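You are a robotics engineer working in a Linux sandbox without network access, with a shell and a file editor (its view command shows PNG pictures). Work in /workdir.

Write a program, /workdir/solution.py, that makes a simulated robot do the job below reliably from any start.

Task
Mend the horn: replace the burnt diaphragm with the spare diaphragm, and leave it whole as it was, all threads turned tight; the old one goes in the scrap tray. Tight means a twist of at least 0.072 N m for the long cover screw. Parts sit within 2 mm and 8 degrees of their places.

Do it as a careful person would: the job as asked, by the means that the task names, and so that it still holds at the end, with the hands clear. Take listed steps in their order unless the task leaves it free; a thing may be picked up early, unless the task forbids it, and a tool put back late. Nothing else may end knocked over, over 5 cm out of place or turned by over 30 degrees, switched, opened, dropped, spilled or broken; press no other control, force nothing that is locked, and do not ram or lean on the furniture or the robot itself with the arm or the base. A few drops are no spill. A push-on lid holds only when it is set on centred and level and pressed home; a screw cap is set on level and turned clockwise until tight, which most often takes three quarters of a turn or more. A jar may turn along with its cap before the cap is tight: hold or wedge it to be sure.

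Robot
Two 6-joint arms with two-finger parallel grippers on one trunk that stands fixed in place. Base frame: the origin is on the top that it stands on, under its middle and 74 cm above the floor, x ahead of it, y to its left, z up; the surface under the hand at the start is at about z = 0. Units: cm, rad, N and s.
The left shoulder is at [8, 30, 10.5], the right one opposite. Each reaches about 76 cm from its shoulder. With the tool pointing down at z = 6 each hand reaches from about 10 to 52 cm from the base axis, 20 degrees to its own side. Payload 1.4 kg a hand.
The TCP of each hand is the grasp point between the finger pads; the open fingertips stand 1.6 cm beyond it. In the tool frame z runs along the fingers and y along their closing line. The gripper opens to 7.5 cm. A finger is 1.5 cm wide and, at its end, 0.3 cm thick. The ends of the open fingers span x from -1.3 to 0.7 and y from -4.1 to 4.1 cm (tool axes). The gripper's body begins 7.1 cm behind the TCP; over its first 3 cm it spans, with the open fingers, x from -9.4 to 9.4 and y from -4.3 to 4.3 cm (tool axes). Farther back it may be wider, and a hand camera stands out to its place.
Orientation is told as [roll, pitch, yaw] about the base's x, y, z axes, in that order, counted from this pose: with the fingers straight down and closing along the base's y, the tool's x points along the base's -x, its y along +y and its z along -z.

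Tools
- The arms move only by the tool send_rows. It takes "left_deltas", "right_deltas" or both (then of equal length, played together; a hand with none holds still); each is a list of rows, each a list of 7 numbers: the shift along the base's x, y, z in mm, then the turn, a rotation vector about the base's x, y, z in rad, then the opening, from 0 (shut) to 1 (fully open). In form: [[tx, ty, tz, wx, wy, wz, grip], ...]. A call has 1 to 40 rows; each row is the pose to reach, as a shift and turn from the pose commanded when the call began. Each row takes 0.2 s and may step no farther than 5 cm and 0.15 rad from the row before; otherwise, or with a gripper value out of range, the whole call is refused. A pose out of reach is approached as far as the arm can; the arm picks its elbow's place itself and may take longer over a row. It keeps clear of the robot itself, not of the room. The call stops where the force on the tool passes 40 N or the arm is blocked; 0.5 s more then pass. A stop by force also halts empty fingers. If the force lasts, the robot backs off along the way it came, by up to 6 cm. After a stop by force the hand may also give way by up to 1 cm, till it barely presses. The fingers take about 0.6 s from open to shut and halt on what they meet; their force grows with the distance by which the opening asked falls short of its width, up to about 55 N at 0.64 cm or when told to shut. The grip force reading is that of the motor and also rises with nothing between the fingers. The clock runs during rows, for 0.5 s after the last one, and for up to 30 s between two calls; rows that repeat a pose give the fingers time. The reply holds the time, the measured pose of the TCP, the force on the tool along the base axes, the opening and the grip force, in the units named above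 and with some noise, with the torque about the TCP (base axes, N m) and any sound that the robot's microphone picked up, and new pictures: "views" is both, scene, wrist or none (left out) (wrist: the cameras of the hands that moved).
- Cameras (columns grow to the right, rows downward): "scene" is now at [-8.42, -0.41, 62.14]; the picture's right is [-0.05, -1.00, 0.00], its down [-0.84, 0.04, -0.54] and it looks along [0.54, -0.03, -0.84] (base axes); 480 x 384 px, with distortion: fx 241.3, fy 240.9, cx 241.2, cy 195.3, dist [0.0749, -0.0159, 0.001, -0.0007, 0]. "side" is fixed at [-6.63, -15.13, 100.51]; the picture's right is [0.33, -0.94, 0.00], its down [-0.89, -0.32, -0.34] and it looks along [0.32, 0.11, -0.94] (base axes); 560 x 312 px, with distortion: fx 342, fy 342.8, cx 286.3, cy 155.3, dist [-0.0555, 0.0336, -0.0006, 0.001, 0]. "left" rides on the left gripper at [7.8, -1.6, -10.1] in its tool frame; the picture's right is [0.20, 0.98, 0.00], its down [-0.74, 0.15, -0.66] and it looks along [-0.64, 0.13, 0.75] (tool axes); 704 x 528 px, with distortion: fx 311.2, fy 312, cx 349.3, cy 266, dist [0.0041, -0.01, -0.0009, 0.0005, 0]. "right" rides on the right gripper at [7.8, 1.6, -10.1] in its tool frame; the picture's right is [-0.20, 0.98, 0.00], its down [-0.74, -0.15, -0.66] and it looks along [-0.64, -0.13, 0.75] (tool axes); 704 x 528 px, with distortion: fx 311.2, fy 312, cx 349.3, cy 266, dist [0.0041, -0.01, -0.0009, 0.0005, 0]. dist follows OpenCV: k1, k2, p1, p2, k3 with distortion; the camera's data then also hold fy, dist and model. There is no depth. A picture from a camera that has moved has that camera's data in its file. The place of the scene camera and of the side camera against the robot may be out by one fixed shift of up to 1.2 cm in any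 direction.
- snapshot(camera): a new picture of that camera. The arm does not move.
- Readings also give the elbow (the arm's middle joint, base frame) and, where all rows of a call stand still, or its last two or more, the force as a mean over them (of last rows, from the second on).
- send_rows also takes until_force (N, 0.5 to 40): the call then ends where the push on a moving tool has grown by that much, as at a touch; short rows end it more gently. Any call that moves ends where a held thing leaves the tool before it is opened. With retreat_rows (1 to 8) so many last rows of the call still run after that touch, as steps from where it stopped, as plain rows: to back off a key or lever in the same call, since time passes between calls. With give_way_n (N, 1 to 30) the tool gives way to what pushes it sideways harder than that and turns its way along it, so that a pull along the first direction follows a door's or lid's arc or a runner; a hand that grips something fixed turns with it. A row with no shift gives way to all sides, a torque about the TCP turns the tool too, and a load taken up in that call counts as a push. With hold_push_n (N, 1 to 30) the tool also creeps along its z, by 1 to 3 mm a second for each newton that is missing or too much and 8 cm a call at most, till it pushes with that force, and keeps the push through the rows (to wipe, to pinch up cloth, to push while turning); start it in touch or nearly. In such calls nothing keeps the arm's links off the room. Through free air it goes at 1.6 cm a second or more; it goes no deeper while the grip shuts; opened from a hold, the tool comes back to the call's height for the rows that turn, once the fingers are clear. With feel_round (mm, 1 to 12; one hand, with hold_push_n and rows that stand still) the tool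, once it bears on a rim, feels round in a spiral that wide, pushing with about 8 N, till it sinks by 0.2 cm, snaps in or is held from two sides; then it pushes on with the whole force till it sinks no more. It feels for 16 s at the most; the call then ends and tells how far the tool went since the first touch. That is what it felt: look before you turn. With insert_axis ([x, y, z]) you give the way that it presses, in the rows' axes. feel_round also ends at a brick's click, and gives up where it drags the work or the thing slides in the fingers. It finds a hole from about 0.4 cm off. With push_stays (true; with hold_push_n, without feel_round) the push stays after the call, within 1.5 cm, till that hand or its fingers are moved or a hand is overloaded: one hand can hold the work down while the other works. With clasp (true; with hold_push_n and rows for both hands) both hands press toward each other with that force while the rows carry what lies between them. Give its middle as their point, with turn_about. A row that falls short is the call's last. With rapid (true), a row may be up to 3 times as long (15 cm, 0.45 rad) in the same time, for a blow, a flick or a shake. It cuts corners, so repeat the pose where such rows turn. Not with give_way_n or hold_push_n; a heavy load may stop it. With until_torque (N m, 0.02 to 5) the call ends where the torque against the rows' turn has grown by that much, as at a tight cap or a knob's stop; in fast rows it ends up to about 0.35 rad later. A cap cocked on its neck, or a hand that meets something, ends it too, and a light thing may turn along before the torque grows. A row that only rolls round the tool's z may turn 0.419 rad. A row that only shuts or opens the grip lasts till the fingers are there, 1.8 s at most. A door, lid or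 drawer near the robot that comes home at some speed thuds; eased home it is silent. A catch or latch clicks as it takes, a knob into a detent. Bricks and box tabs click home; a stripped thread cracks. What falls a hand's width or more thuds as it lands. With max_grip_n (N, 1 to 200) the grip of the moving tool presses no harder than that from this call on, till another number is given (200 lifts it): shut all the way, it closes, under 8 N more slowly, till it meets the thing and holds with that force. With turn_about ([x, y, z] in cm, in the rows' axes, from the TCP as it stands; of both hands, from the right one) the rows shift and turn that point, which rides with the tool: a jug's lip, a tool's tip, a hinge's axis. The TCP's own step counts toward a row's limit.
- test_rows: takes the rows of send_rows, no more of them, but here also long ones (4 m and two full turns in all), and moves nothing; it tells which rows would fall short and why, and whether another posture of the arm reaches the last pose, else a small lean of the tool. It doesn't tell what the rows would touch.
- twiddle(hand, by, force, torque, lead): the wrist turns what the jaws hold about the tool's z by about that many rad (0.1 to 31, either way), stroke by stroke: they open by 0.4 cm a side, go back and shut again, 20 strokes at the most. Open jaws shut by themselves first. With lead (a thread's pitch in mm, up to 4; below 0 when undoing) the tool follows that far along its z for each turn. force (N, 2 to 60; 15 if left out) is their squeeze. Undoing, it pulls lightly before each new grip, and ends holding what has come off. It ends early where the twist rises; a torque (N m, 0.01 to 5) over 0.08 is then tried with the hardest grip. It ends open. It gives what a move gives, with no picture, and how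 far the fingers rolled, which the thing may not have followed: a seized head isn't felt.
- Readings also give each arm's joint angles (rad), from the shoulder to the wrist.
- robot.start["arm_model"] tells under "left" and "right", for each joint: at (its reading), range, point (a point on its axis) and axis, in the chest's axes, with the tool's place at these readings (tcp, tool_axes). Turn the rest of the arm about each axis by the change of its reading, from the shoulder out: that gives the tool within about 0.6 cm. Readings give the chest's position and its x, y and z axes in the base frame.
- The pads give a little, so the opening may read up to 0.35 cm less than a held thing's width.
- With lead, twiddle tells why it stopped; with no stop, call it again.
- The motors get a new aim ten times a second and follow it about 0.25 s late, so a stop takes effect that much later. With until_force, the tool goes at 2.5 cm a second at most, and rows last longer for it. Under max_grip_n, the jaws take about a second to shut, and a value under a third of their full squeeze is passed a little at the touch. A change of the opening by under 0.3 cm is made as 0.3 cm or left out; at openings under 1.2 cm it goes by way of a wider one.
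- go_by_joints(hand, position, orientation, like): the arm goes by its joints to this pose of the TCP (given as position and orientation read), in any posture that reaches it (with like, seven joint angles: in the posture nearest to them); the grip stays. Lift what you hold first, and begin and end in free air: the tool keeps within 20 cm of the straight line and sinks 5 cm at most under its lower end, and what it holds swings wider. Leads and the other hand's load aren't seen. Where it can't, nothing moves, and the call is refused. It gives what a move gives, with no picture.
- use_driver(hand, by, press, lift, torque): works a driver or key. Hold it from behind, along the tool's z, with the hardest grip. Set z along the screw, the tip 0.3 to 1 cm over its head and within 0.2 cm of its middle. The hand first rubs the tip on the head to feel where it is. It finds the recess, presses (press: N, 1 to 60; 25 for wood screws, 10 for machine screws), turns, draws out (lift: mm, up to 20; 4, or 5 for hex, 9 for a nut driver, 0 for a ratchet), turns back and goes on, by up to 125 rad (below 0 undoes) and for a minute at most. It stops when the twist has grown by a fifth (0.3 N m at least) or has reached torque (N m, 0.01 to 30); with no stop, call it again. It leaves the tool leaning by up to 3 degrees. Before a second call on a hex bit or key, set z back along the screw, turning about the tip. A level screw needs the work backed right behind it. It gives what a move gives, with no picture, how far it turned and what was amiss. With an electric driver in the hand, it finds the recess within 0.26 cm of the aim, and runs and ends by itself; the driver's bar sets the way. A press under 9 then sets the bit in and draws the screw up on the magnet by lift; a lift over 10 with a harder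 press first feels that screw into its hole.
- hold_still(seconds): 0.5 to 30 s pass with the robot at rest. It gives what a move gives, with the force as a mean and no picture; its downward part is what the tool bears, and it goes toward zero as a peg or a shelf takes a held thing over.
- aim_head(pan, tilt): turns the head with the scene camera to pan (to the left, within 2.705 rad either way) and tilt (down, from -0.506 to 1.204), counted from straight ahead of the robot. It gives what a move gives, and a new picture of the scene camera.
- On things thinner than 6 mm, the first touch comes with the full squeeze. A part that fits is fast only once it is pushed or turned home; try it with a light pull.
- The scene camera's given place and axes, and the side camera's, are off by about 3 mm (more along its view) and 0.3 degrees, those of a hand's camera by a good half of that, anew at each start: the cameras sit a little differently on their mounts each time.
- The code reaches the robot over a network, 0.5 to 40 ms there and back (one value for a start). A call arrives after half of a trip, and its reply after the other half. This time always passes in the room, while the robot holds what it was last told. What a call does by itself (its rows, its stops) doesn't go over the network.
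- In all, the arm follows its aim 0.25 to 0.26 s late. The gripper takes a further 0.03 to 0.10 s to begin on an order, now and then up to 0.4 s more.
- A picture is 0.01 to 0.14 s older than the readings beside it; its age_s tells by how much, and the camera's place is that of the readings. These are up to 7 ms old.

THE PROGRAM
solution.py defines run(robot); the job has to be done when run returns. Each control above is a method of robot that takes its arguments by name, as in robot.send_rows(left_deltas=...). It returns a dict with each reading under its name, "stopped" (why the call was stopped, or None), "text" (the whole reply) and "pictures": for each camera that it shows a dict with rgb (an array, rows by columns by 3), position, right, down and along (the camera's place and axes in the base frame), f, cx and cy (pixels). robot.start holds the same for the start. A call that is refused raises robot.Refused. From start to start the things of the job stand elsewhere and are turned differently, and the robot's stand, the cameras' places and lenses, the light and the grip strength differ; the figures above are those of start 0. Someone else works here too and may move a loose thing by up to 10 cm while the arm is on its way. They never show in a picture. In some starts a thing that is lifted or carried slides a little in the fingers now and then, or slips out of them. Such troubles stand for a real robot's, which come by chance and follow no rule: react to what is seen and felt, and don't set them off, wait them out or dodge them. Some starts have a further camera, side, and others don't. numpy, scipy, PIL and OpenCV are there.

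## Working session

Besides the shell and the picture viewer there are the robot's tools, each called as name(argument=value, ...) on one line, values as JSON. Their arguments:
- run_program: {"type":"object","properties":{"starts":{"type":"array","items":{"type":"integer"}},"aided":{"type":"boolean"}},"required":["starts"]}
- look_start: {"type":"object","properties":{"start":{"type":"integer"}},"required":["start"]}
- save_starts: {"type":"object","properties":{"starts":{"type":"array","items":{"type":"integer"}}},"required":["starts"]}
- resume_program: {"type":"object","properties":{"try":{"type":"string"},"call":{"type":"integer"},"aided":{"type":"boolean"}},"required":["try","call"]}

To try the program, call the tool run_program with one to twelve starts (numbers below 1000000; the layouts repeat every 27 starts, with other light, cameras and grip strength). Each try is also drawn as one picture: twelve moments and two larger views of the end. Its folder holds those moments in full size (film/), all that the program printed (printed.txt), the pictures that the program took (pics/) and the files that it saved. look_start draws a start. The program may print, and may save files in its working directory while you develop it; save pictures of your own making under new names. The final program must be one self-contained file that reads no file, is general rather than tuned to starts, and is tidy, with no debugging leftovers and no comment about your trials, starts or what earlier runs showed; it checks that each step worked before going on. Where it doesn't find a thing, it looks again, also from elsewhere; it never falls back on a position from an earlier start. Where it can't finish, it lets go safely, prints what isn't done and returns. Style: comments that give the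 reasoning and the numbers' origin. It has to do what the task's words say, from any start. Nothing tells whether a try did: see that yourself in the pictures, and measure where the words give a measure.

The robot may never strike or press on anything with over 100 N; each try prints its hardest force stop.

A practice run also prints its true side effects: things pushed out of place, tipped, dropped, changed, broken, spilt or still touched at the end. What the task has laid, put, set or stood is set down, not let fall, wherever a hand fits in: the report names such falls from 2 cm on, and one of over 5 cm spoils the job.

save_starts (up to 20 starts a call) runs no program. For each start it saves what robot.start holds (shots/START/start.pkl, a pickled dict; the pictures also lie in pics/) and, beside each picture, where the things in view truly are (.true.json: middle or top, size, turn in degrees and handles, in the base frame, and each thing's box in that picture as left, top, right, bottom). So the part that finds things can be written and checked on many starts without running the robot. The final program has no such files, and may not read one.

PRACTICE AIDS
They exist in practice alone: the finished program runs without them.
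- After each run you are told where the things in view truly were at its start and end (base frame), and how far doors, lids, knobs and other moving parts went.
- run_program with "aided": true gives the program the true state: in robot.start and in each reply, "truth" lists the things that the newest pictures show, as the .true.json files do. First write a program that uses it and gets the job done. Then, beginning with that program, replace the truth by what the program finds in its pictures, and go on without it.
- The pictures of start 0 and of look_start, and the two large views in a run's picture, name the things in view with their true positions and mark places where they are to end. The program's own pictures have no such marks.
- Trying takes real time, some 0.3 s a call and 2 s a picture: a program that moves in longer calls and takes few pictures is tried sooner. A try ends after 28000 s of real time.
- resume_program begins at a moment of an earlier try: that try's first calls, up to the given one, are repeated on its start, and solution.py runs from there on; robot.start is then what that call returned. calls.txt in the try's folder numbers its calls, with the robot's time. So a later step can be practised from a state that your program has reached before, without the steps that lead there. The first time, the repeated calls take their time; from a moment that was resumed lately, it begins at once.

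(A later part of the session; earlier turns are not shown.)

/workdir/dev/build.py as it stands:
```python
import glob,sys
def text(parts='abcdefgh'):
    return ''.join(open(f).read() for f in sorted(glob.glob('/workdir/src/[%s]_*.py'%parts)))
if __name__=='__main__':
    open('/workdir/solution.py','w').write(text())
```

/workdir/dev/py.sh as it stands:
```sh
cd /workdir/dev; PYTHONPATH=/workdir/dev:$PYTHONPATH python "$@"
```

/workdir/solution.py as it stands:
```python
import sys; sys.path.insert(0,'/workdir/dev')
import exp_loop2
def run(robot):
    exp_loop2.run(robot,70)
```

```bash
cd /workdir && cat src/b_vision.py
```

```text
# ---------------------------------------------------------------- pictures

class View:
    """One picture with its lens. Colours are kept as (brightness, blueness, redness)."""

    def __init__(self, picture):
        self.focal = np.array([picture['f'], picture.get('fy', picture['f'])])
        self.centre = np.array([picture['cx'], picture['cy']])
        self.dist = np.array(picture.get('dist', np.zeros(5)), float)
        u, _, vt = np.linalg.svd(np.array([picture[k] for k in ('right', 'down', 'along')], float).T)
        self.pose = frame(u @ vt, picture['position'])
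        # Most of the brighter pixels are table; scaling them to its colour evens out light and cast.
        pixels = picture['rgb'][::4, ::4].reshape(-1, 3)
        bright = pixels[np.argsort(pixels.sum(1))[len(pixels) * 6 // 10:len(pixels) * 9 // 10]]
        self.rgb = (picture['rgb'] * ([170, 163, 135] / np.median(bright, axis=0))).astype(np.float32)
        r, g, b = np.moveaxis(self.rgb, 2, 0)
        self.colour = cv2.GaussianBlur(np.dstack([.3 * r + .5 * g + .2 * b, b - (r + g) / 2, r - g]), (0, 0), .7)
        self.light = cv2.blur(self.colour[..., 0], (9, 9))
        self.hidden = np.zeros(r.shape, bool)
        self.gauged = []        # the arms whose pose this picture has confirmed so far

    def pixel(self, points):
        """Pixels of points in the camera's axes (OpenCV's lens model)."""
        a, b = np.moveaxis(points[..., :2] / np.maximum(points[..., 2:], .1), -1, 0)
        k1, k2, p1, p2, k3 = self.dist
        r2 = np.minimum(a * a + b * b, 3.)
        k = 1 + r2 * (k1 + r2 * (k2 + r2 * k3))
        return np.stack([a * k + 2 * p1 * a * b + p2 * (r2 + 2 * a * a),
                         b * k + p1 * (r2 + 2 * b * b) + 2 * p2 * a * b], -1) * self.focal + self.centre

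    def ray(self, pixels):
        pixels = np.asarray(pixels, float)
        ray = np.concatenate([(pixels - self.centre) / self.focal, np.ones_like(pixels[..., :1])], -1)
        for _ in range(6):
            ray[..., :2] += (pixels - self.pixel(ray)) / self.focal
        return ray

    def shows(self, pixels, border=4):
        rows, columns = self.hidden.shape
        u, v = np.round(pixels).astype(int).T
        inside = (u >= border) & (v >= border) & (u < columns - border) & (v < rows - border)
        return inside & ~self.hidden[v.clip(0, rows - 1), u.clip(0, columns - 1)]

    def sample(self, pixels):
        pixels = pixels.astype(np.float32)
        return cv2.remap(self.colour, pixels[..., 0], pixels[..., 1], cv2.INTER_LINEAR,
                         borderMode=cv2.BORDER_REPLICATE)


# Mean and spread of each material's (brightness, blueness, redness), read off the pictures.
MATERIALS = {
    'table': ((150, -30, 6), (40, 11, 4)), 'black': ((30, -2, 0), (12, 5, 4)),
    'steel': ((115, -15, 3), (40, 22, 6)), 'chrome': ((120, -8, 0), (60, 12, 6)),
    'bright': ((145, -20, 3), (35, 12, 6)), 'gold': ((95, -45, 10), (50, 20, 10)),
    'blue': ((62, 46, -20), (22, 14, 9)), 'red': ((85, -50, 100), (30, 20, 25)),
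    'wood': ((115, -56, 28), (30, 12, 6)), 'yellow': ((130, -125, 40), (30, 25, 15)),
    'green': ((65, -15, -46), (22, 12, 14)), 'pink': ((155, -26, 50), (35, 12, 12))}
MEAN, SPREAD = np.array(list(MATERIALS.values()), float).transpose(1, 0, 2)
BLACK, STEEL, SHINY, BLUE = (list(MATERIALS).index(name) for name in ('black', 'steel', 'bright', 'blue'))
COLOURED = [BLACK, *range(BLUE, len(MATERIALS))]


def labels(view):
    """The material that each pixel looks most like. Shade changes the brightness but hardly the hue."""
    hue, hues = (colour[..., 1:] / (colour[..., :1] + 15) * [1, 1.5] for colour in (view.colour, MEAN))
    label = ((hue[:, :, None] - hues) ** 2).sum(3).argmin(2)
    plain = label < BLUE
    label[plain] = np.where(view.colour[plain, 0] < 100, BLACK, 0)
    return label


def line_points(a, b, step):
    """Points along a line, each with the line's direction: rows of six."""
    length = np.linalg.norm(b - a)
    shares = np.linspace(0, 1, int(length / step) + 3)[1:-1, None]
    return np.c_[a + shares * (b - a), 0 * shares + (b - a) / length]


def grazing(eye, centre, radius):
    """The two directions from a circle's centre to where lines from eye touch it."""
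    away = eye - centre
    swing = np.arccos(min(1, radius / np.linalg.norm(away)))
    return [np.array([np.cos(a), np.sin(a)]) for a in np.arctan2(away[1], away[0]) + np.array([swing, -swing])]


def slab(eye, rays, low, high):
    a, b = (low - eye) / rays, (high - eye) / rays
    return np.minimum(a, b), np.maximum(a, b)


class Box:
    """A box between x, y and z limits whose edges are rounded by fillet.

    Outline points lie step apart and keep trim away from the corners; with step 0 it only hides things.
    """

    def __init__(self, material, x, y, z, fillet=0., trim=0., step=.3):
        self.material = list(MATERIALS).index(material)
        limits = np.array([(-e, e) if np.isscalar(e) else e for e in (x, y, z)], float)
        self.middle, self.core = limits.mean(1), np.ptp(limits, axis=1) / 2 - fillet
        self.fillet, self.trim, self.step = fillet, trim, step
        self.faces = np.eye(3)
        if fillet:
            slants = [[np.cos(a), np.sin(a), 0] for a in np.pi / 8 * np.array([1, 2, 3, 5, 6, 7])]
            self.faces = np.vstack([self.faces] + [np.roll(slants, k, axis=1) for k in range(3)])

    def hit(self, eye, rays):
        """How far along each ray it is met; inf where it is missed."""
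        half = abs(self.faces) @ self.core + self.fillet
        enter, leave = slab(self.faces @ (eye - self.middle), rays @ self.faces.T, -half, half)
        enter, leave = enter.max(1), leave.min(1)
        return np.where((enter < leave) & (enter > 0), enter, np.inf)

    def outline(self, eye):
        parts = [np.zeros((0, 6))]
        for k, signs in itertools.product(range(3 if self.step else 0), itertools.product((1, -1), repeat=2)):
            others = [(k + 1) % 3, (k + 2) % 3]
            corner = self.core[others] * signs
            outs = grazing((eye - self.middle)[others], corner, self.fillet) if self.fillet else [np.zeros(2)]
            for out in outs:
                if (out * signs >= 0).all() and self.core[k] > self.trim:
                    a, b = [np.roll([end * (self.core[k] - self.trim), *(corner + self.fillet * out)], k)
                            for end in (-1, 1)]
                    parts.append(line_points(self.middle + a, self.middle + b, self.step))
        return np.vstack(parts)

    def distance(self, points):
        beyond = abs(points - self.middle) - self.core
        return np.linalg.norm(np.maximum(beyond, 0), axis=1) + np.minimum(beyond.max(1), 0) - self.fillet

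    def corners(self):
        return self.middle + (self.core + self.fillet) * list(itertools.product((1, -1), repeat=3))


class Drum:
    """An upright cylinder, or with a bore a tube.

    edges names those that show as sharp lines: top, bottom, sides, inner top (i), inner bottom (j).
    """

    def __init__(self, material, radius, z, at=(0, 0), bore=0., edges='tbs', step=.3):
        self.material = list(MATERIALS).index(material)
        self.radius, self.z, self.at = radius, z, np.array(at, float)
        self.bore, self.edges, self.step = bore, edges, step

    def hit(self, eye, rays):
        def within(radius):
            o, d = eye[:2] - self.at, rays[:, :2]
            a, b = (d * d).sum(1), d @ o
            root = b * b - a * (o @ o - radius ** 2)
            half = np.sqrt(np.maximum(root, 0))
            return np.where(root > 0, (-b - half) / a, np.inf), np.where(root > 0, (half - b) / a, -np.inf)

        (a, b), (c, d) = slab(eye[2], rays[:, 2], *self.z), within(self.radius)
        enter, leave = np.maximum(a, c), np.minimum(b, d)
        if self.bore:
            a, b = within(self.bore)
            enter = np.where((enter > a) & (enter < b), b, enter)
        return np.where((enter < leave) & (enter > 0), enter, np.inf)

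    def outline(self, eye):
        parts, (low, high) = [np.zeros((0, 6))], self.z
        for name, radius, z in (('t', self.radius, high), ('b', self.radius, low),
                                ('i', self.bore, high), ('j', self.bore, low)):
            if name in self.edges:
                c, s = circle(1, max(16, int(2 * np.pi * radius / self.step))).T
                parts.append(np.c_[self.at + radius * np.c_[c, s], 0 * c + z, -s, c, 0 * c])
        for out in grazing(eye[:2], self.at, self.radius) if 's' in self.edges else []:
            foot = self.at + self.radius * out
            parts.append(line_points(np.r_[foot, low], np.r_[foot, high], self.step))
        return np.vstack(parts)

    def distance(self, points):
        beyond = np.c_[np.linalg.norm(points[:, :2] - self.at, axis=1) - self.radius,
                       np.maximum(self.z[0] - points[:, 2], points[:, 2] - self.z[1])]
        return np.linalg.norm(np.maximum(beyond, 0), axis=1) + np.minimum(beyond.max(1), 0)

    def corners(self):
        rim = self.at + circle(self.radius, 8 if self.radius > 1 else 3)
        return np.array([[x, y, z] for x, y in rim for z in self.z])


class Rod(Drum):
    """A thin shiny drum. It mirrors the room, so it is found by its width and not by its colour."""

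    def __init__(self, radius, z):
        super().__init__('chrome', radius, z, edges='')


def cast(scene, rays):
    """Depth and material of the first solid on each ray; scene lists (solids, their pose in the camera)."""
    depth, material = np.full(len(rays), np.inf), np.zeros(len(rays), int)
    for solids, T in scene:
        eye, local = inv(T)[:3, 3], rays @ T[:3, :3] + 1e-9
        for solid in solids:
            reach = solid.hit(eye, local)
            material[reach < depth] = solid.material
            depth = np.minimum(depth, reach)
    return depth, material


class Edges:
    """The points of a model's outline that are in sight and have a change of colour across them."""

    def __init__(self, view, solids, T, others=()):
        rows = np.vstack([s.outline(inv(T)[:3, 3]) for s in solids])
        seen = apply(T, rows[:, :3])
        rows = rows[(seen[:, 2] > 2) & view.shows(view.pixel(seen))]
        seen = apply(T, rows[:, :3])
        pixels = view.pixel(seen)
        along = view.pixel(apply(T, rows[:, :3] + .01 * rows[:, 3:])) - pixels
        normals = np.c_[-along[:, 1], along[:, 0]] / (np.linalg.norm(along, axis=1, keepdims=True) + 1e-9)
        # Rays 0.4 and 2 px to either side tell whether the edge is hidden, and what lies beside it.
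        rays, across = seen / seen[:, 2:], np.c_[normals / view.focal, np.zeros(len(rows))]
        depth, material = cast([(solids, T), *others], np.vstack([rays + k * across for k in (.4, -.4, 2, -2)]))
        depth, material = depth.reshape(4, -1)[:2], material.reshape(4, -1)
        keep = (depth.max(0) > seen[:, 2] - .15) & (depth.min(0) > seen[:, 2] - .6)
        keep &= (material[0] == material[2]) & (material[1] == material[3])
        # The steel plate mirrors what stands on it, so no edge shows at the foot of that.
        keep &= ~((material[:2] == STEEL).any(0) & (rows[:, 2] < .3))
        shiny = keep & np.isin(material[:2], (SHINY, BLUE)).any(0)
        step = MEAN[material[0]] - MEAN[material[1]]
        weights = step / (SPREAD[material[0]] ** 2 + SPREAD[material[1]] ** 2)
        contrast = (weights * step).sum(1)
        keep = keep & (contrast > 2) | shiny
        self.points, self.pixels, self.normals = rows[keep, :3], pixels[keep], normals[keep]
        # The expected step scores 1; in shade, where all steps are smaller, they count for more.
        expected = (MEAN[material[0], 0] + MEAN[material[1], 0])[keep] / 2
        light = view.light[tuple(np.round(self.pixels).astype(int).T[::-1])]
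        gain = np.clip((expected + 25) / (light + 25), .8, 1.7)
        self.weights = weights[keep] * (gain / (contrast[keep] + 1e-9))[:, None]
        # Bright metal may be lighter or darker than what is beside it: a step either way will do.
        self.shiny = shiny[keep]
        self.weights[self.shiny] = np.outer(5 / (light[self.shiny] + 25), [1, .5, 0])


def match(view, pixels, normals, weights, reach, either=False):
    """For each point the nearby picture edge along its normal, and how much it is trusted (0 to 1)."""
    offsets = np.arange(-reach, reach + .01, .5)
    across, along = normals[:, None], np.c_[normals[:, 1], -normals[:, 0]][:, None]
    at = pixels[:, None] + offsets[:, None] * across
    step = sum(view.sample(at + k * along + 1.2 * across) - view.sample(at + k * along - 1.2 * across)
               for k in (-1.5, 0, 1.5)) / 3
    step *= weights[:, None]
    strength = np.where(np.reshape(either, (-1, 1)), np.linalg.norm(step, axis=2), step.sum(2))
    before, here, after = strength[:, :-2], strength[:, 1:-1], strength[:, 2:]
    score = np.where((here >= before) & (here > after),
                     np.minimum(here, .6) * (1 - .5 * (offsets[1:-1] / reach) ** 2), -1)
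    best = np.arange(len(pixels)), score.argmax(1)
    bend = np.minimum(before[best] - 2 * here[best] + after[best], -1e-6)
    offset = offsets[1:-1][best[1]] + .25 * (before[best] - after[best]) / bend
    trust = np.where(score[best] > 0, np.clip((here[best] - .1) / .3, 0, 1), 0)
    return pixels + np.where(trust > 0, offset, 0)[:, None] * normals, trust


def match_rod(view, rod, T, others, reach):
    """Points on a rod's axis, their normals and places in the picture, and how much these are trusted."""
    points = np.outer(np.arange(*rod.z, .2)[1:], UP)
    seen = apply(T, points)
    pixels = view.pixel(seen)
    along = (pixels[-1] - pixels[0]) / np.linalg.norm(pixels[-1] - pixels[0])
    normal = np.array([-along[1], along[0]])
    half = np.linalg.norm(view.pixel(seen + rod.radius * np.cross(T[:3, 2], seen) /
                                     np.linalg.norm(np.cross(T[:3, 2], seen), axis=1, keepdims=True)) - pixels, axis=1)
    offsets, across = np.arange(-reach, reach + .01, .25), np.arange(-reach - 12, reach + 12, .5)
    at = pixels[:, None] + across[:, None] * normal
    change = sum(view.sample(at + k * along + .5 * normal) - view.sample(at + k * along - .5 * normal)
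                 for k in (-2, 0, 2)) / 3
    # The rod is a band in which the colour keeps changing, with calm on both sides; blur widens it by 1.5 px.
    busy = 1 - np.exp(-((change * [1, 1.5, 2]) ** 2).sum(2) / 4 ** 2)
    beyond = abs(across - offsets[:, None]) - half[:, None, None] - 1.5
    score = (busy[:, None] * -np.sin(np.pi * np.clip(beyond / 4, -1, 1))).sum(2)
    free = view.shows(pixels - 5 * normal) & view.shows(pixels + 5 * normal)
    free &= cast(others, seen / seen[:, 2:])[0] > seen[:, 2]
    score = cv2.blur(score * free[:, None], (1, 11))
    trust = np.clip(score.max(1) / 3, 0, 1) * free
    return points, np.tile(normal, (len(points), 1)), pixels + offsets[score.argmax(1), None] * normal, trust


def best_shift(view, edges, reach, sharp):
    """The shift in the picture, of up to reach pixels, at which the whole outline fits best.

    If sharp, only sharp edges count, and not the soft shadows that lie round everything.
    """
    smooth, stride = cv2.GaussianBlur(view.colour, (0, 0), 1.8), 1 if sharp else 2
    picture = 1.5 * (view.colour - smooth) if sharp else smooth
    slopes = [cv2.Sobel(picture, -1, dx, 1 - dx) * .6 * ~view.hidden[..., None] for dx in (1, 0)]
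    gx, gy = [np.pad(g, ((reach, reach), (reach, reach), (0, 0))) for g in slopes]
    some = slice(None, None, max(1, len(edges.pixels) // 200))
    score = 0
    for (u, v), (nx, ny), w, either in zip(np.round(edges.pixels[some]).astype(int), edges.normals[some],
                                           edges.weights[some], edges.shiny[some]):
        window = np.s_[v:v + 2 * reach + 1:stride, u:u + 2 * reach + 1:stride]
        step = (gx[window] * nx + gy[window] * ny) * w
        score = score + np.clip(np.linalg.norm(step, axis=2) if either else step.sum(2), -.15, .45)
    row, column = np.unravel_index(score.argmax(), score.shape)
    return stride * np.array([column, row]) - reach


def pixel_slopes(view, T, points, normals):
    """How far each point moves along its normal in the picture for each of the six nudges of T."""
    seen = apply(T, points)
    base = view.pixel(seen)
    g = np.stack([((view.pixel(seen + 1e-3 * axis) - base) * normals).sum(1) * 1e3 for axis in T[:3, :3].T], 1)
    return base, np.c_[g, np.cross(points, g)]


class Fit:
    """The pose of a model in the camera that puts its outline on the picture's edges.

    guess and doubt (its covariance) are what is known beforehand. share is the part of the outline
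    that ends within a pixel of an edge, count the number of such points.
    """
    # Neighbouring points err alike, so each counts as a measurement good to 0.8 px only.
    NOISE = .8

    def __init__(self, view, solids, guess, doubt, others=(), start=None):
        self.pose, self.prior, self.doubt = guess if start is None else start, doubt, doubt
        self.share, self.count, self.needed = 0., 0, .45
        known = np.linalg.inv(doubt)
        edges = Edges(view, solids, self.pose, others)
        if len(edges.points) < 12:
            return
        _, J = pixel_slopes(view, self.pose, edges.points, edges.normals)
        unsure = 3 * np.sqrt(((J @ doubt) * J).sum(1).max())
        # In the wrong place up to 0.4 of an outline meets edges by chance, and more if it may roam.
        # But the ring mirrors the table and the burnt diaphragm is black on black: they show only half of theirs.
        self.needed = np.interp(unsure, (10, 30), (.45, .56)) * (.72 if solids in (RING, BURNT) else 1)
        for reach, sharp in ((70, False), (14, True)) if unsure > 9 and start is None else ():
            edges = Edges(view, solids, self.pose, others)
            if len(edges.points) < 12:
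                return
            _, J = pixel_slopes(view, self.pose, edges.points, edges.normals)
            wanted = edges.normals @ best_shift(view, edges, int(min(unsure, reach)), sharp)
            self.pose = nudge(self.pose, np.linalg.solve(
                J.T @ J / 50 + known, J.T @ wanted / 50 + known @ gap(self.pose, guess)))
        for reach in (9, 7, 5, 4, 3, 2.5, 2.5)[0 if unsure > 5 else 2:]:
            edges = Edges(view, solids, self.pose, others)
            if len(edges.points) < 12:
                return
            matches = match(view, edges.pixels, edges.normals, edges.weights, reach, edges.shiny)
            found = [(edges.points, edges.normals, *matches)]
            found += [match_rod(view, solid, self.pose, others, reach) for solid in solids if isinstance(solid, Rod)]
            points, normals, aims, trust = (np.concatenate(part) for part in zip(*found))
            for _ in range(3):
                pixels, J = pixel_slopes(view, self.pose, points, normals)
                miss = ((aims - pixels) * normals).sum(1)
                weight = trust / (1 + (4 * miss / reach) ** 2) ** 2 / (self.NOISE * reach / 2.5) ** 2
                info = J.T @ (J * weight[:, None]) + known
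                self.pose = nudge(self.pose, np.linalg.solve(
                    info, J.T @ (weight * miss) + known @ gap(self.pose, guess)))
        self.good, self.points = (trust > .3) & (abs(miss) < 1), points
        self.doubt, self.count = np.linalg.inv(info), int(self.good.sum())
        self.share = self.good[:len(edges.points)].mean()

    def sound(self):
        return self.share > self.needed and self.count >= 18


def tab_turn(view, solids, T, others):
    """By how much a part fitted at T is turned wrong; 0 unless its tabs or lugs clearly fit better elsewhere.

    Its round outline fits at any turn, and a fit may lay one side of a tab on the other side.
    """
    turns, scores = np.radians(np.arange(-30, 31, 1.5)) * (2 if solids is COVER else 1), []
    for turn in turns:
        edges = Edges(view, solids, T @ turned(turn), others)
        tabs = np.linalg.norm(edges.points[:, :2], axis=1) > solids[0].radius + .05
        if tabs.sum() < 3:
            scores.append(0)
            continue
        aims, trust = match(view, edges.pixels[tabs], edges.normals[tabs], edges.weights[tabs], 2, edges.shiny[tabs])
        scores.append(trust @ np.exp(-((aims - edges.pixels[tabs]) ** 2).sum(1) / 1.5) / (tabs.sum() + 10))
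    here = np.max(scores, where=abs(turns) < .06, initial=.25)
    return turns[np.argmax(scores)] if max(scores) > 1.3 * here else 0


# The two fingers as a hand camera sees them: corners in the right tool's axes, y counted from the
# finger's inner face (measured from the pictures). The left hand is the mirror image.
FINGER_OUTLINES = (
    np.array([[-4.93, -.22, -3.15], [-.7, -.01, 1.66], [.49, -.06, 1.87], [.64, -.28, 1.74],
              [.65, -.75, -1.02], [.57, -2.36, -4.7], [.42, -2.49, -6.74]]),
    np.array([[.58, 2.5, -6.1], [.61, 2.5, -5.22], [.63, .74, -1.02], [.63, .26, 1.78],
              [.39, .02, 2.05], [-1.08, -.04, 1.14], [-6.37, .3, -4.77]]))


def finger_outlines(mirror, width):
    return [(outline + [0, side * width / 2, 0]) * [1, mirror, 1] for side, outline in zip((-1, 1), FINGER_OUTLINES)]


def hide_gripper(view, mount, mirror, width):
    """Mark the part of a hand camera's picture that the gripper itself covers."""
    w = width / 2
    first, second = finger_outlines(mirror, width)
    slide = np.array([[.5, -2.5 - w, -6.7], [.6, 3.7 - w, -6.2], [-2, 3.7 - w, -6.2], [.6, 3.7 - w, -7.6],
                      [.5, -2.5 - w, -7.2]]) * [1, mirror, 1]
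    root = np.array([[.6, 2.5 + w, -6.1], [-6, 3.2 + w, -5.5], [-8, 3.2 + w, -7.2], [-8, w, -7.2],
                     [.6, w, -6.1]]) * [1, mirror, 1]
    body = np.array([[x, y, z] for x, z in ((.7, -7.4), (-8, -7), (2, -12)) for y in (4.4, -4.4)])
    mask = np.zeros(view.hidden.shape, np.uint8)
    for corners in (first, second, slide, body, np.vstack([first[[0, 5, 6]], slide[:1]]),
                    np.vstack([second[[0, 6]], root])):
        pixels = view.pixel(apply(inv(mount), corners)).round().astype(np.int32)
        cv2.fillPoly(mask, [pixels if corners is first or corners is second else cv2.convexHull(pixels)], 1)
    mask[470:, 150:560] = 1
    view.hidden = cv2.dilate(mask, cv2.getStructuringElement(cv2.MORPH_ELLIPSE, (11, 11))) > 0


def fit_mount(view, given, mirror, width):
    """Where the camera really sits in the tool's axes: a millimetre or two from the given place."""
    points, directions = [], []
    for outline in finger_outlines(mirror, width):
        for a, b in zip(outline, outline[1:]):
            length = np.linalg.norm(b - a)
            for share in np.linspace(0, 1, max(2, int(length / .15)) + 2)[1:-1]:
                if (a + share * (b - a))[0] > -3:
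                    points.append(apply(inv(given), a + share * (b - a)))
                    directions.append(given[:3, :3].T @ (b - a) / length)
    points, directions = np.array(points), np.array(directions)
    T, known = np.eye(4), np.diag(np.r_[[.2] * 3, [.004] * 3] ** -2)
    for reach in (10, 8, 6, 4, 3, 2.5, 2.5):
        pixels = view.pixel(apply(T, points))
        along = view.pixel(apply(T, points + .01 * directions)) - pixels
        normals = mirror * np.c_[-along[:, 1], along[:, 0]] / np.linalg.norm(along, axis=1, keepdims=True)
        aims, trust = match(view, pixels, normals, np.tile([1 / 90, 0, 0], (len(points), 1)), reach)
        for _ in range(3):
            pixels, J = pixel_slopes(view, T, points, normals)
            miss = ((aims - pixels) * normals).sum(1)
            weight = trust / (1 + (4 * miss / reach) ** 2) ** 2 / (reach / 2.5) ** 2
            T = nudge(T, np.linalg.solve(J.T @ (J * weight[:, None]) + known,
                                         J.T @ (weight * miss) + known @ gap(T, np.eye(4))))
    return given @ inv(T)


def patches(view, label, colour, height, areas):
    """The places, at that height, of the patches of that colour and size."""
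    mask = (label == list(MATERIALS).index(colour)) & ~view.hidden
    _, _, stats, centres = cv2.connectedComponentsWithStats(mask.astype(np.uint8))
    rays = view.ray(centres[1:]) @ view.pose[:3, :3].T
    depths = (height - view.pose[2, 3]) / np.minimum(rays[:, 2], -1e-3)
    sizes = stats[1:, cv2.CC_STAT_AREA] * depths ** 2 / view.focal.prod()
    return (view.pose[:3, 3] + rays * depths[:, None])[(depths > 0) & (sizes > areas[0]) & (sizes < areas[1])]


def table_map(view, xs, ys, height):
    """The picture redrawn as a map at that height: its points, and their shade (nan if unseen) and redness."""
    grid = np.stack(np.meshgrid(xs, ys, height, indexing='ij'), -1)[:, :, 0]
    seen = apply(inv(view.pose), grid)
    pixels = view.pixel(seen)
    shown = view.shows(pixels.reshape(-1, 2)).reshape(grid.shape[:2]) & (seen[..., 2] > 2)
    light, _, red = np.moveaxis(view.sample(pixels), 2, 0)
    return grid, np.where(shown, np.log(light + 20), np.nan), shown * red / (light + 20)


def table_end(view):
    """The y of the table's left end: the line beyond the arm's foot along which the picture darkens most."""
    ys = np.arange(41, 75, .5)
    shade = table_map(view, np.arange(20, 66), ys, 0)[1]
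    steps = (shade[:, :-3] - shade[:, 3:]).clip(-.3, .3)
    return ys[np.argmax(np.nansum(steps, 0) / (np.isfinite(steps).sum(0) + 5))]


def dark_rings(view, radii, gleaming=False):
    """Poses, the likeliest first, at which the table shows a dark ring, turned by where it is reddest.

    It is sought at the height of a diaphragm's top. At one of the radii it has to be darker than
    what is round most of it and, if gleaming, than its middle.
    """
    step = .35
    grid, shade, red = table_map(view, np.arange(0, 62, step), np.arange(-62, 62, step), 1)

    def around(values, radius, count):
        return np.array([np.roll(values, cells, (0, 1)) for cells in circle(-radius / step, count).round().astype(int)])

    ring = np.min([around(shade, radius, 12) for radius in radii], axis=0)
    score = np.quantile(np.nan_to_num(around(shade, max(radii) + 1.6, 12) - ring), .4, axis=0)
    if gleaming:
        score = np.minimum(score, np.median(np.nan_to_num(around(shade, .5, 4).max(0) - ring), axis=0))
    score = cv2.blur(score, (3, 3))
    peaks = np.argwhere((score > .15) & (score == cv2.dilate(score, np.ones((15, 15)))))
    redness = np.max([around(red, radius, 36) for radius in (2.7, 3.1, 3.5)], axis=0)
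    return [upright(grid[i, j] - UP, np.radians(90 + 10 * redness[:, i, j].argmax()))
            for i, j in sorted(peaks, key=lambda peak: -score[tuple(peak)])]


def agreement(view, label, scene):
    """How much of the solids in scene has their colours in the picture, each colour counting alike."""
    corners = view.pixel(np.vstack([apply(T, solid.corners()) for solids, T in scene for solid in solids]))
    pixels = np.stack(np.meshgrid(*np.linspace(corners.min(0), corners.max(0), 40).T), -1).reshape(-1, 2)
    pixels = pixels[view.shows(pixels)]
    material = cast(scene, view.ray(pixels))[1]
    found = label[tuple(pixels.round().astype(int).T[::-1])]
    shares = [np.mean(found[material == k] == k) for k in COLOURED if (material == k).sum() > 5]
    return np.mean(shares) if shares else 1.


def hide_spheres(view, spheres):
    """Mark the part of the picture that these spheres (base axes) cover, with 1 cm to spare."""
    mask, seen = np.zeros(view.hidden.shape, np.uint8), apply(inv(view.pose), spheres[:, :3])
    for point, pixel, radius in zip(seen, view.pixel(seen), spheres[:, 3] + 1):
        if point[2] > max(radius, .6 * np.linalg.norm(point[:2])):
            cv2.circle(mask, pixel.round().astype(int), int(view.focal[0] * radius / point[2]), 1, -1)
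    view.hidden |= mask > 0
```

```bash
cd /workdir && cat dev/exp_loop.py; cat dev/mk.sh; cat dev/harness.py; ls dev
```

```text
import harness
from harness import *
from exp_seat import truth,est
class Stuck(Exception): pass
def pull(job):
    a=job.left; c=job.cover; P=a.pose; a.grip(0,max_grip_n=50); a.held_width=a.width
    for F in np.arange(0,14,1.5):
        a.forces['pull']=(c.local[:3,3],F*UP); aim=a.solve(shift(z=.5)@P)
        a.send([aim+a.trim+a.strain(aim)]*3)
        if c.pose[2,3]-PLATE>1.5: break
    del a.forces['pull']; a.send([a.rest()]*2); a.grip(0,max_grip_n=20); a.held_width=a.width
    job.horn.loosen([.5,.5,0,0,0,.05]); job.check_load(a,job.horn); t=truth(job); print('PULL',F,t)
    if not t['cover'] or t['cover'][2]<.8 or true_of(job.robot.last,'horn')['tilt']>1: raise Stuck()
    return True
def run(robot,minutes):
    t0=time.time(); res=[]; R={}
    rel0=Arm.release
    def release(a,w):
        R.clear(); R.update(n=job.robot.n,hover=(est(job),truth(job))); save(job,'h%d.pkl'%job.robot.n); rel0(a,w)
    Arm.release=release
    sits0=Job.sits
    def sits(job,part):
        if part is job.cover and 'n' in R:
            R['end']=est(job),truth(job); R['call']=job.robot.n; save(job,'t%d.pkl'%job.robot.n); res.append(dict(R))
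            with open('trials.jsonl','a') as f: f.write(json.dumps(R)+'\n')
            R.clear(); return True
        return sits0(job,part)
    Job.sits=sits; ccf=Job.cover_comes_free; Job.cover_comes_free=lambda job: pull(job) if res else ccf(job)
    with open('log.txt','w',buffering=1) as f, contextlib.redirect_stdout(f):
        job=Job(Rec(robot))
        try:
            for k in (0,2,3,4): job.steps()[k][1]()
            while time.time()-t0<60*minutes:
                job.persist(job.cover,job.install); e=res[-1]['end'][1]
                if len(e['screws'])<3 or any(s[0]>.3 or s[1]>9.55 for s in e['screws'].values()): print('FAILED fatal'); break
                if len(res)%3==0: job.persist(job.cover,job.park_part)
        except Exception as e: print('FAILED',repr(e),traceback.format_exc())
    print(len(res),[l[:40] for l in open('log.txt') if l.startswith('FAILED')])
# usage: mk.sh [args of main]
cat > /workdir/solution.py <<EE
import sys; sys.path.insert(0,'/workdir/dev')
import harness
def run(robot):
    harness.main(robot,$1)
EE
from lib import *
import functools,traceback
TN={'horn':('speaker horn',0),'cover':('blue driver cover',0),'ring':('ring',0),'burnt diaphragm':('burnt diaphragm',0),'spare diaphragm':('spare diaphragm',0),
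    'driver':('electric cross screwdriver shaft',0),'tool block':('tool block',0),'scrap tray':('scrap tray',0),'pad':('pink',0),'screw block':('screw block',0),'bottle':('spirit',0)}
class Rec:
    def __init__(s,r,n=0): s.r=r; s.start=r.start; s.Refused=r.Refused; s.last=dict(r.start); s.n=n; s.pic={}
    def __getattr__(s,k):
        if k.startswith('__') or k=='r': raise AttributeError(k)
        f=getattr(s.r,k)
        def g(**kw):
            o=f(**kw); s.last={**s.last,**o}; s.n+=1
            for c,p in (o.get('pictures') or {}).items(): s.pic=dict(n=s.n,k=s.pic.get('k',-1)+1,cam=c,meta={k:v for k,v in p.items() if k!='rgb'})
            if o.get('stopped'): print('   !! STOPPED',s.n,k,o['stopped'])
            for l in o['text'].split('\n'):
                if k not in('test_rows','snapshot') and l.strip() and not l.startswith(('left_','right_','left joints','right joints','chest','head','t:','picture')): print('   ##',s.n,l[:250])
            return o
        return g
def true_of(L,name):
    for t in L.get('truth') or []:
        if TN[name][0] in t['name'] and not(name=='ring' and 'ring' not in t['name'].split()): return t
def err(job,t):
    x=true_of(job.robot.last,t.name)
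    if not x or not t.found: return ''
    P=t.pose
    if t.name=='driver': return 'ERR %s mm tilt %s'%(((P[:3,3]-x['pivot'])*10).round(1),((P[:2,2]-x['axis'][:2])*57).round(1))
    mid={'horn':(0,0,4.15),'cover':(.44,0,2),'ring':(0,0,.45),'tool block':(0,0,3.5),'scrap tray':(0,0,1.5),'pad':(0,0,.4),'screw block':(0,0,1.3),'bottle':(0,0,4.1)}.get(t.name,(0,0,.8))
    return 'ERR %s mm yaw %.0f tilt %s'%(((apply(P,mid)-x['centre'])*10).round(1),np.degrees(wrap(yaw_of(P)-np.radians(x['yaw']+(0 if t.name=='tool block' else 90)))),x.get('tilt'))
_Fit=Fit; LAST=[]
import lib
class SpyFit(_Fit):
    def __init__(s,view,solids,guess,doubt,others=(),start=None):
        _Fit.__init__(s,view,solids,guess,doubt,others,start); s.args=(guess,doubt); LAST.append(s)
lib.Fit=SpyFit
DEPTH=[0]
def short(x):
    if isinstance(x,Arm): return x.side
    if isinstance(x,Thing): return x.name
    if isinstance(x,np.ndarray): return str((x[:3,3] if x.shape==(4,4) else x).round(2))
    if isinstance(x,(float,np.floating)): return '%.2f'%x
    if isinstance(x,Grip): return '%s h%.2f t%.2f'%(x.arm.side,heading_of(x.pose),np.arctan2(x.pose[:2,2]@[np.cos(heading_of(x.pose)),np.sin(heading_of(x.pose))],-x.pose[2,2]))
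    if isinstance(x,list) and len(x)>4: return '[%d]'%len(x)
    if isinstance(x,(list,tuple)): return '('+','.join(short(y) for y in x)+')'
    if isinstance(x,View): return 'view'
    return str(x)[:40]
def traced(cls,name,result=False):
    f=getattr(cls,name)
    @functools.wraps(f)
    def g(s,*a,**k):
        tag=(s.side+'.' if isinstance(s,Arm) else '')+name+'('+', '.join(short(x) for x in a)+')'
        if not result: print(' '*DEPTH[0]+'>',tag,'#%d t%.0f'%(s.robot.n,s.robot.last['t']),flush=True)
        DEPTH[0]+=1; n0=s.robot.n
        try: r=f(s,*a,**k)
        finally: DEPTH[0]-=1
        if result:
            x=''
            if isinstance(s,Arm): x='at %s w %.2f F %s calls %d'%(s.pose[:3,3],s.width,s.reply[s.side+'_ft_force'],s.robot.n-n0)
            if name=='on_screw': x=s.tip_from(a[0])
            if name=='sits': x=(gap(s.seat_of(a[0]),a[0].pose)*[10,10,10,57,57,57]).round(1)
            if name=='cover_comes_free': x=(gap(s.seat_of(s.cover),s.cover.pose)*[10,10,10,57,57,57]).round(1)
            if name=='search' and r: x='%s yaw %.0f %s'%(a[1].pose[:3,3],np.degrees(yaw_of(a[1].pose)),err(s,a[1]))
            print(' '*DEPTH[0]+'=',tag,short(r),x)
        elif r is not None and name not in('overview',): print(' '*DEPTH[0]+'<',name,short(r))
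        return r
    setattr(cls,name,g)
for n in ('overview','hunt','inspect','pick','set_down','seat','recover','park_part','scrap','install','aim_driver','sink_tip','run_driver','line_up','drive','stand_back'):
    if n!='stand_back': traced(Job,n)
for n in ('search','waiting_place','drives_in','on_screw','cover_comes_free','sits','in_horn'): traced(Job,n,True)
for n in ('settle','dip','grip'): traced(Arm,n,True)
_fit=Job.fit
def fit(job,view,arm,thing,*a,**k):
    cam=inv(arm.pose@arm.mount); poses={t.name:cam@t.pose for t in job.known()}
    if k.get('again'): print(' '*DEPTH[0]+'TURN again')
    LAST.clear(); r=_fit(job,view,arm,thing,*a,**k)
    if not LAST: return r
    F=LAST[0]; guess,doubt=F.args; wide=0; n=job.robot.pic['n']
    for j,W in enumerate(LAST[1:]):
        if W.sound() and W.count>1.2*F.count+3: F=W; wide=2 if W.prior[5,5]-doubt[5,5]>.009 else 1
    print(' '*DEPTH[0]+('.' if r else 'X')+' wM'[wide],n,arm.side[0],thing.name,'%.2f/%d'%(F.share,F.count),'step',(gap(guess,F.pose)*[10,10,10,57,57,57]).round(1),'sd',(np.sqrt(np.diag(doubt))*[10,10,10,57,57,57]).round(1),err(job,thing))
    os.makedirs('fits',exist_ok=True); tag='fits/%03d_%s%s'%(n,thing.name.split()[0],'b' if a else '')
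    cv2.imwrite(tag+'.jpg',draw(view,F,sc=2,pad=40))
    pickle.dump(dict(pic=job.robot.pic,hidden=np.packbits(view.hidden),guess=guess,doubt=doubt,poses=poses,name=thing.name,ok=r,cam=inv(cam),fit=F.pose,truth=job.robot.last.get('truth'),width=arm.width,mount=arm.mount),open(tag+'.pkl','wb'))
    LAST.clear(); return r
Job.fit=fit
_st=Job.see_turn
def see_turn(job,arm,thing,*a):
    P=thing.pose; r=_st(job,arm,thing,*a); g=gap(P,thing.pose)
    if abs(g[5])>.05: print('[turn] %s %s'%(thing.name,(g*[10,10,10,57,57,57]).round(0)),err(job,thing))
    return r
Job.see_turn=see_turn
_press=Job.press
def press(job,*F):
    _press(job,*F); L=job.robot.last
    print(' '*DEPTH[0]+'p',F,'tip',min((job.tip_from(k) for k in range(3)),key=lambda v:abs(v[:2]).sum()),'F',L['right_ft_force'],L['right_ft_torque'])
Job.press=press
_send=Arm.send
def send(a,aims,**o):
    q0,a0,s0=a.q.copy(),a.aim.copy(),a.slack[0]
    try: return _send(a,aims,**o)
    finally:
        with open('sends.jsonl','a') as f: f.write(json.dumps(dict(n=a.robot.n,side=a.side,q0=q0.tolist(),a0=a0.tolist(),aims=np.array(aims).tolist(),q=a.q.tolist(),slack=a.slack[0],err=a.errors.tolist(),trim=a.trim.tolist(),strain=a.strain(a.q).tolist(),t=a.reply['t'],F=a.reply[a.side+'_ft_force'],w=a.width))+'\n')
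Arm.send=send
def save(job,name):
    r=job.robot; job.robot=None; keep=[a.reply for a in job.arms]
    for a in job.arms: a.robot=None; a.reply={k:v for k,v in a.reply.items() if k!='pictures'}
    pickle.dump((job,r.n),open(name,'wb')); job.robot=r
    for a,k in zip(job.arms,keep): a.robot=r; a.reply=k
def load(robot,path):
    job,n=pickle.load(open(path,'rb')); job.robot=Rec(robot,n)
    for a in job.arms: a.robot=job.robot
    for k,v in (('knocked',False),('swung',np.eye(4)),('failed',[]),('blocked',[]),('left_end',job.horn.pose[1,3]+61.5)):
        if not hasattr(job,k): setattr(job,k,v)
    for t in job.things.values():
        t.solids=MODELS[t.name]
        if not hasattr(t,'last_seen'): t.last_seen=t.pose if t.found else None
    job.left.other,job.right.other=job.right,job.left
    return job
def main(robot,*a,**k):
    out=sys.stdout
    with open('log.txt','w',buffering=1) as f, contextlib.redirect_stdout(f): job=main_(robot,*a,**k)
    L=open('log.txt').read().split('\n'); c=collections.Counter(l.strip()[:2] for l in L)
    for l in L:
        if l.startswith(('FAILED','=== DONE','[')) or 'STOPPED' in l or 'slipped' in l: print(l[:200])
    print('X',c['X '],'M',c['.M'],'pick False',sum('< pick False' in l for l in L),'seat False',sum('< seat False' in l for l in L),'sink',sum('> sink_tip' in l for l in L),'run_driver',sum('> run_driver' in l for l in L),'hunt',sum('> hunt' in l for l in L))
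def main_(robot,state=None,first=0,last=99):
    job=load(robot,state) if state else Job(Rec(robot)); t0=time.time()
    steps=job.steps()
    for k,(name,step) in enumerate(steps):
        if k<first: continue
        save(job,'s%d.pkl'%k); print('=== STEP',k,name,'call',job.robot.n,'t',job.robot.last['t'],'real %.0f'%(time.time()-t0),flush=True)
        if k==1: print('[end] %.1f'%(job.left_end-job.horn.pose[1,3]-62))
        if k>last: return job
        try: step()
        except Exception as e:
            print('FAILED',name,repr(e)); print(''.join(traceback.format_tb(e.__traceback__)[-6:]) if not isinstance(e,GiveUp) else [f.name for f in traceback.extract_tb(e.__traceback__) if f.name!='g']); return job
    print('=== DONE call',job.robot.n,'t',job.robot.last['t'],'real %.0f'%(time.time()-t0))
    return job
def load_fit(path):
    d=pickle.load(open(path,'rb')); run=os.path.dirname(os.path.dirname(path)); p=d['pic']
    k=p['k'] if 'k' in p else sorted({int(os.path.basename(x)[:3]) for x in glob.glob(run+'/fits/*.pkl')}).index(p['n'])
    f=sorted((x for x in glob.glob(run+'/pics/*.png') if not os.path.basename(x).startswith('000')),key=lambda x:int(os.path.basename(x).split('_')[0]))[k]
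    v=View({**p['meta'],'rgb':cv2.imread(f)[:,:,::-1]}); v.hidden=np.unpackbits(d['hidden']).reshape(v.hidden.shape)>0; v.pose=d['cam']; d['others']=[(MODELS[n],T) for n,T in d['poses'].items() if n!=d['name']]
    return v,d
__pycache__
askew.py
base.py
build.py
c3.sh
cal0.pkl
cam.py
drift.py
dry.py
dry2.py
dryall.sh
e1.py
e2.py
e3.py
e4.py
ed.py
ex.py
exj.py
exp_c2.py
exp_c3.py
exp_cov.py
exp_drop.py
exp_giveup.py
exp_look.py
exp_loop.py
exp_loop2.py
exp_pin.py
exp_rel.py
exp_rel2.py
exp_ring.py
exp_seat.py
exp_swing.py
fing.py
finger0.pkl
fit.py
harness.py
kin.py
lastp.py
lb.sh
lg.sh
lib.py
loops.py
lugs.py
mk.sh
mont.py
o1.txt
o2.txt
py.sh
raw.py
relstat.py
relstat2.py
rg.py
rg2.py
rg3.py
rg4.py
rg_ref.pkl
scr.py
sd.py
seatstat.py
sh.py
shaft.py
steps.py
t1.py
t10.py
t11.py
t12.py
t13.py
t14.py
t15.py
t16.py
t17.py
t18.py
t19.py
t2.py
t20.py
t21.py
t22.py
t23.py
t24.py
t25.py
t3.py
t30.py
t31.py
t32.py
t33.py
t34.py
t35.py
t36.py
t37.py
t4.py
t40.py
t41.py
t5.py
t50.py
t51.py
t52.py
t53.py
t6.py
t60.py
t61.py
t62.py
t7.py
t70.py
t8.py
t80.py
t81.py
t9.py
t90.py
t91.py
tight.py
trials.py
ts.py
tt.py
uv.py
```

```bash
cd /workdir && cp -r src src_bak9 && python dev/build.py && diff solution_072.py solution.py | grep -v '^---' | head -300 | cut -c1-150 | grep -n -A70 'def seat\|def hover' | head -150; grep -n -A32 'def seat(' solution_072.py
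```

```text
1668:    def seat(self, part):
1669-        """Set the held part into the horn and let go; True if it then sits in its place."""
1670-        arm, size = self.left, PARTS[part.name]
1671-        for _ in range(3):
1672-            if self.line_up(part):
1673-                break
1674-            arm.dip(size.seat + 5 - part.pose[2, 3])
1675-            self.inspect(self.horn, arm)
1676-        else:
1677-            raise GiveUp(f'the {part.name} could not be lined up with the horn')
1678-        # The cover's screws hang 5 mm out of it. If it is held while they enter their threads, they are
1679-        # wrenched aside and jam. So it is let go with their tips just over the holes, and they guide it home.
1680-        if part is not self.cover:
1681-            arm.dip(size.seat - part.pose[2, 3] - .05, part.local[:3, 3])
1682-        part.put(upright(size.seat * UP, yaw_of(inv(self.horn.pose) @ part.pose)), np.repeat([.15, .03], 3), self.horn)
1683-        arm.let_go(size.opening, gently=part is not self.cover)
1684-        arm.dip(3)
1685-        seen = self.see(arm, self.horn, part)
1686-        arm.grip(7.5)
1687-        return len(seen) == 2 and self.sits(part)
1688-
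1689-    def nearest_arms(self, part):
1690-        return sorted((arm for arm in self.arms if not arm.held), key=lambda arm: arm.range_of(part.pose))
1691-
1692-    def persist(self, part, attempt):
1693-        """Repeat an attempt at a part till it works, finding the part anew each time."""
1694-        for _ in range(9):
1695-            if part.holder is None:
1696-                self.inspect(part, *self.nearest_arms(part))
1697-            try:
1698-                if attempt(part):
1699-                    return
1700-            except Dropped as trouble:
```

```bash
cd /workdir && cat dev/exp_seat.py | head -40; cat dev/askew.py; cat /tmp/x.py; ls runs | tail -30; ls runs/087_start300 | head -30; ls runs/087_start300/pics | wc -l
```

```text
import harness
from harness import *
def truth(job):
    T=job.robot.last.get('truth') or []
    H=[t for t in T if t['name']=='speaker horn']; C=[t for t in T if 'driver cover' in t['name']]
    if not H: return dict(cover=None,screws={},lost=0)
    y=np.radians(H[0]['yaw']+90); R=rot(-y*UP); hc=np.array([*H[0]['centre'][:2],0]); out={}; lost=0
    for t in T:
        if t['name']=='long cover screw':
            p=R@(t['centre']-hc)
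            if p[2]<7: lost+=1; continue
            k=int(np.argmin([np.linalg.norm(p[:2]-b) for b in BOLTS]))
            out[k]=[round(float(np.linalg.norm(p[:2]-BOLTS[k])),2),round(p[2],1),t['tilt'],t['yaw']]
    c=C and [*(R@(C[0]['centre']-hc)-[.44,0,9.8]).round(2).tolist(),C[0]['tilt'],C[0]['yaw']-H[0]['yaw']]
    return dict(cover=c,screws=out,lost=lost)
def est(job): return (gap(job.seat_of(job.cover),job.cover.pose)*[10,10,10,57,57,57]).round(1).tolist()
def creep(job,to):
    a,c=job.left,job.cover
    for _ in range(6):
        h=c.pose[2,3]-PLATE
        if h<to+.1: break
        a.dip(-min(.25,max(.08,h-to-.1)),c.local[:3,3])
def low(job,R):
    creep(job,.58); job.see(job.left,job.horn,job.cover); R['low']=est(job),truth(job); return False
def held(job,R):
    job.left.dip(PLATE-job.cover.pose[2,3]-.05,job.cover.local[:3,3]); job.see(job.left,job.horn,job.cover); R['low']=est(job),truth(job); return True
def light(job,R):
    job.left.grip(0,max_grip_n=5); return held(job,R)
def lightlow(job,R):
    job.left.grip(0,max_grip_n=5); return low(job,R)
def drop(job,R): return False
def free(job,ks):
    job.inspect(job.horn,job.left); job.travel(job.left,job.watchpoints(0)[0])
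    for k in (2,0,1):
        if k not in ks: continue
        offset=np.zeros(2)
        for _ in range(4):
            if not job.aim_driver(k,LOOSE+.35,offset):
                job.park_driver(); job.inspect(job.horn,job.left); continue
            job.sink_tip(k); ok=job.on_screw(k,.25,LOOSE-.25,LOOSE+.25); offset=np.clip(.6*(offset-job.tip_from(k)[:2]),-.2,.2)
from lib import *
def screws(T):
    C=[t for t in T if 'driver cover' in t['name']]
    if not C or C[0]['tilt']>2: return None
    c=C[0]; R=rot(-np.radians(c['yaw']+90)*UP); out={}
    for t in T:
        if t['name']=='long cover screw':
            p=R@np.subtract(t['centre'],c['centre'])+[.44,0,2]; k=int(np.argmin([np.linalg.norm(p[:2]-b) for b in BOLTS]))
            d=rot(-np.radians([0,120,-120][k])*UP)@(p-[*BOLTS[k],0]); out[k]=(*d.round(2).tolist(),t['tilt'])
    return c['centre'][2],out
if __name__=='__main__':
  for run in sorted(sum((glob.glob('/workdir/runs/%s*'%a) for a in sys.argv[1:]),[])):
    seen=set(); last={}; out=[]
    for f in sorted(glob.glob(run+'/fits/*.pkl'),key=lambda f:int(f.split('/')[-1].split('_')[0])):
        n=int(f.split('/')[-1].split('_')[0])
        if n in seen: continue
        seen.add(n); s=screws(pickle.load(open(f,'rb')).get('truth') or [])
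        if not s: continue
        for k,d in s[1].items():
            off=np.hypot(*d[:2])>.26
            if (off or k in last) and (k not in last or np.linalg.norm(np.subtract(d[:3],last[k][:3]))>.25 and np.hypot(*d[:2])<2):
                out.append('%d z%.0f k%d%s'%(n,s[0],k,str(d).replace(', ',' '))); last[k]=d
                if not off: del last[k]
    if out: print(run.split('/')[-1].replace('_start','_'),' | '.join(out[:8]))
from harness import *
cases=[('087_start113',854),('087_start300',413),('087_start302',293),('087_start303',477),('087_start303',1307),('086_start307',298),('086_start303',None),('087_start305',None)]
rows=[]
for run,n in cases:
    if n is None: n=[json.loads(l) for l in open('/workdir/runs/%s/trials.jsonl'%run)][1]['call']
    v,d=load_fit('/workdir/runs/%s/fits/%03d_cover.pkl'%(run,n)); row=[]
    for b in BOLTS:
        P=apply(d['fit'],[*b,2.9]); u=v.pixel(P[None])[0]; s=311/P[2]*1.3
        M=np.array([[75/s,0,75-u[0]*75/s],[0,75/s,75-u[1]*75/s]]); row.append(cv2.warpAffine(np.ascontiguousarray(v.rgb[:,:,::-1]),M,(150,150),flags=cv2.INTER_CUBIC)[::-1,::-1])
    rows.append(np.vstack(row))
cv2.imwrite('/workdir/v/a.png',np.hstack(rows).clip(0,255).astype(np.uint8))
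085_start304
085_start305
085_start306
085_start307
085_start308
085_start309
086_start113
086_start115
086_start201
086_start300
086_start301
086_start302
086_start303
086_start304
086_start306
086_start307
086_start308
086_start309
087_start113
087_start114
087_start115
087_start300
087_start302
087_start303
087_start304
087_start305
087_start306
087_start307
087_start308
087_start309
calls.txt
film
film.png
fits
h196.pkl
h268.pkl
h337.pkl
h407.pkl
h478.pkl
log.txt
pics
printed.txt
sends.jsonl
solution.py
t203.pkl
t275.pkl
t344.pkl
t414.pkl
t484.pkl
trials.jsonl
244
```

```bash
cd /workdir && cat dev/loops.py; cat dev/exp_loop2.py; cat > /tmp/y.py <<'E'
from lib import *
rows=[]
for f in sorted(glob.glob('/workdir/runs/08[67]*/trials.jsonl')):
    for l in open(f):
        R=json.loads(l); h=R['hover'][1]; e=R['end'][1]
        for k in '012':
            if k in h['screws'] and h['screws'][k][0]<.3:
                bad = (k not in e['screws'] and e['lost']>0) or (k in e['screws'] and e['screws'][k][0]>.26)
                rows.append((h['screws'][k][0],h['screws'][k][2],bad,int(k),f.split('/')[-2],R['call']))
a=np.array([r[:4] for r in rows],float)
for lo,hi in ((0,.05),(.05,.11),(.11,.16),(.16,.3)):
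    m=(a[:,0]>=lo)&(a[:,0]<hi); print(lo,hi,m.sum(),a[m,2].sum())
for t in np.unique(a[:,1]): m=a[:,1]==t; print('tilt',t,m.sum(),a[m,2].sum())
for k in range(3): m=a[:,3]==k; print('k',k,m.sum(),a[m,2].sum())
E
bash dev/py.sh /tmp/y.py
```

```text
import json,glob,sys,numpy as np
S=[]
for f in sorted(glob.glob('/workdir/runs/%s*/trials.jsonl'%sys.argv[1])):
    out=[]
    for R in map(json.loads,open(f)):
        a,b=R['hover'][1]['screws'],R['end'][1]['screws']; sp=[int((b[k][3]-a[k][3]+180)%360-180) for k in a if k in b]; S+=sp
        bad=''.join(' !%s%s'%(k,v[:3]) for k,v in b.items() if v[1]!=9.4 or v[2] or v[0]>.15)+' LOST'*(len(b)<3)
        out.append(('%d(%.1f %.1f %.0f) '%(R['n'],*R['hover'][0][:3]) if bad or len(sys.argv)>2 else '')+','.join(map(str,sp))+bad)
    print(f.split('/')[3][9:],' | '.join(out))
S=np.abs(S); print(len(S),(S>9).mean(),(S>40).mean())
import harness
from harness import *
from exp_seat import truth,est
from exp_loop import pull,Stuck
def run(robot,minutes,U=(.03,.15),V=(-.05,.05),H=.95):
    t0=time.time(); res=[]; R={}; rng=np.random.default_rng(int(abs(robot.start['left_position'][0])*1000)+int(t0)%1000); uv=[0,0]
    PARTS['cover']=PARTS['cover']._replace(hover=H)
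    rel0=Arm.release; hov0=Job.hover
    def hover(job,part,rise):
        P=hov0(job,part,rise)
        return shift(*rot(heading_of(P)*UP)@[*uv,0])@P if part is job.cover else P
    Job.hover=hover
    def release(a,w):
        R.clear(); R.update(n=job.robot.n,uv=list(uv),heading=heading_of(inv(job.horn.pose)@a.pose),hover=(est(job),truth(job))); save(job,'h%d.pkl'%job.robot.n); rel0(a,w)
    Arm.release=release
    sits0=Job.sits
    def sits(job,part):
        if part is job.cover and 'n' in R:
            R['end']=est(job),truth(job); R['call']=job.robot.n; save(job,'t%d.pkl'%job.robot.n); res.append(dict(R))
            with open('trials.jsonl','a') as f: f.write(json.dumps(R)+'\n')
            R.clear(); return True
        return sits0(job,part)
    Job.sits=sits; ccf=Job.cover_comes_free; Job.cover_comes_free=lambda job: pull(job) if res or job.knocked else ccf(job)
    with open('log.txt','w',buffering=1) as f, contextlib.redirect_stdout(f):
        job=Job(Rec(robot))
        try:
            for k in (0,2,3,4): job.steps()[k][1]()
            while time.time()-t0<60*minutes:
                uv[:]=rng.uniform(*U),rng.uniform(*V); job.knocked=False
                job.persist(job.cover,job.install); e=res[-1]['end'][1]
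                if len(e['screws'])<3: print('FAILED lost'); break
                job.persist(job.cover,job.park_part)
        except Exception as e: print('FAILED',repr(e),traceback.format_exc())
    print(len(res),[l[:40] for l in open('log.txt') if l.startswith('FAILED')])
0 0.05 5 0.0
0.05 0.11 155 2.0
0.11 0.16 9 1.0
0.16 0.3 139 12.0
tilt 0.0 221 11.0
tilt 1.0 58 3.0
tilt 2.0 23 1.0
tilt 3.0 4 0.0
tilt 5.0 2 0.0
k 0 40 2.0
k 1 135 4.0
k 2 133 9.0
```

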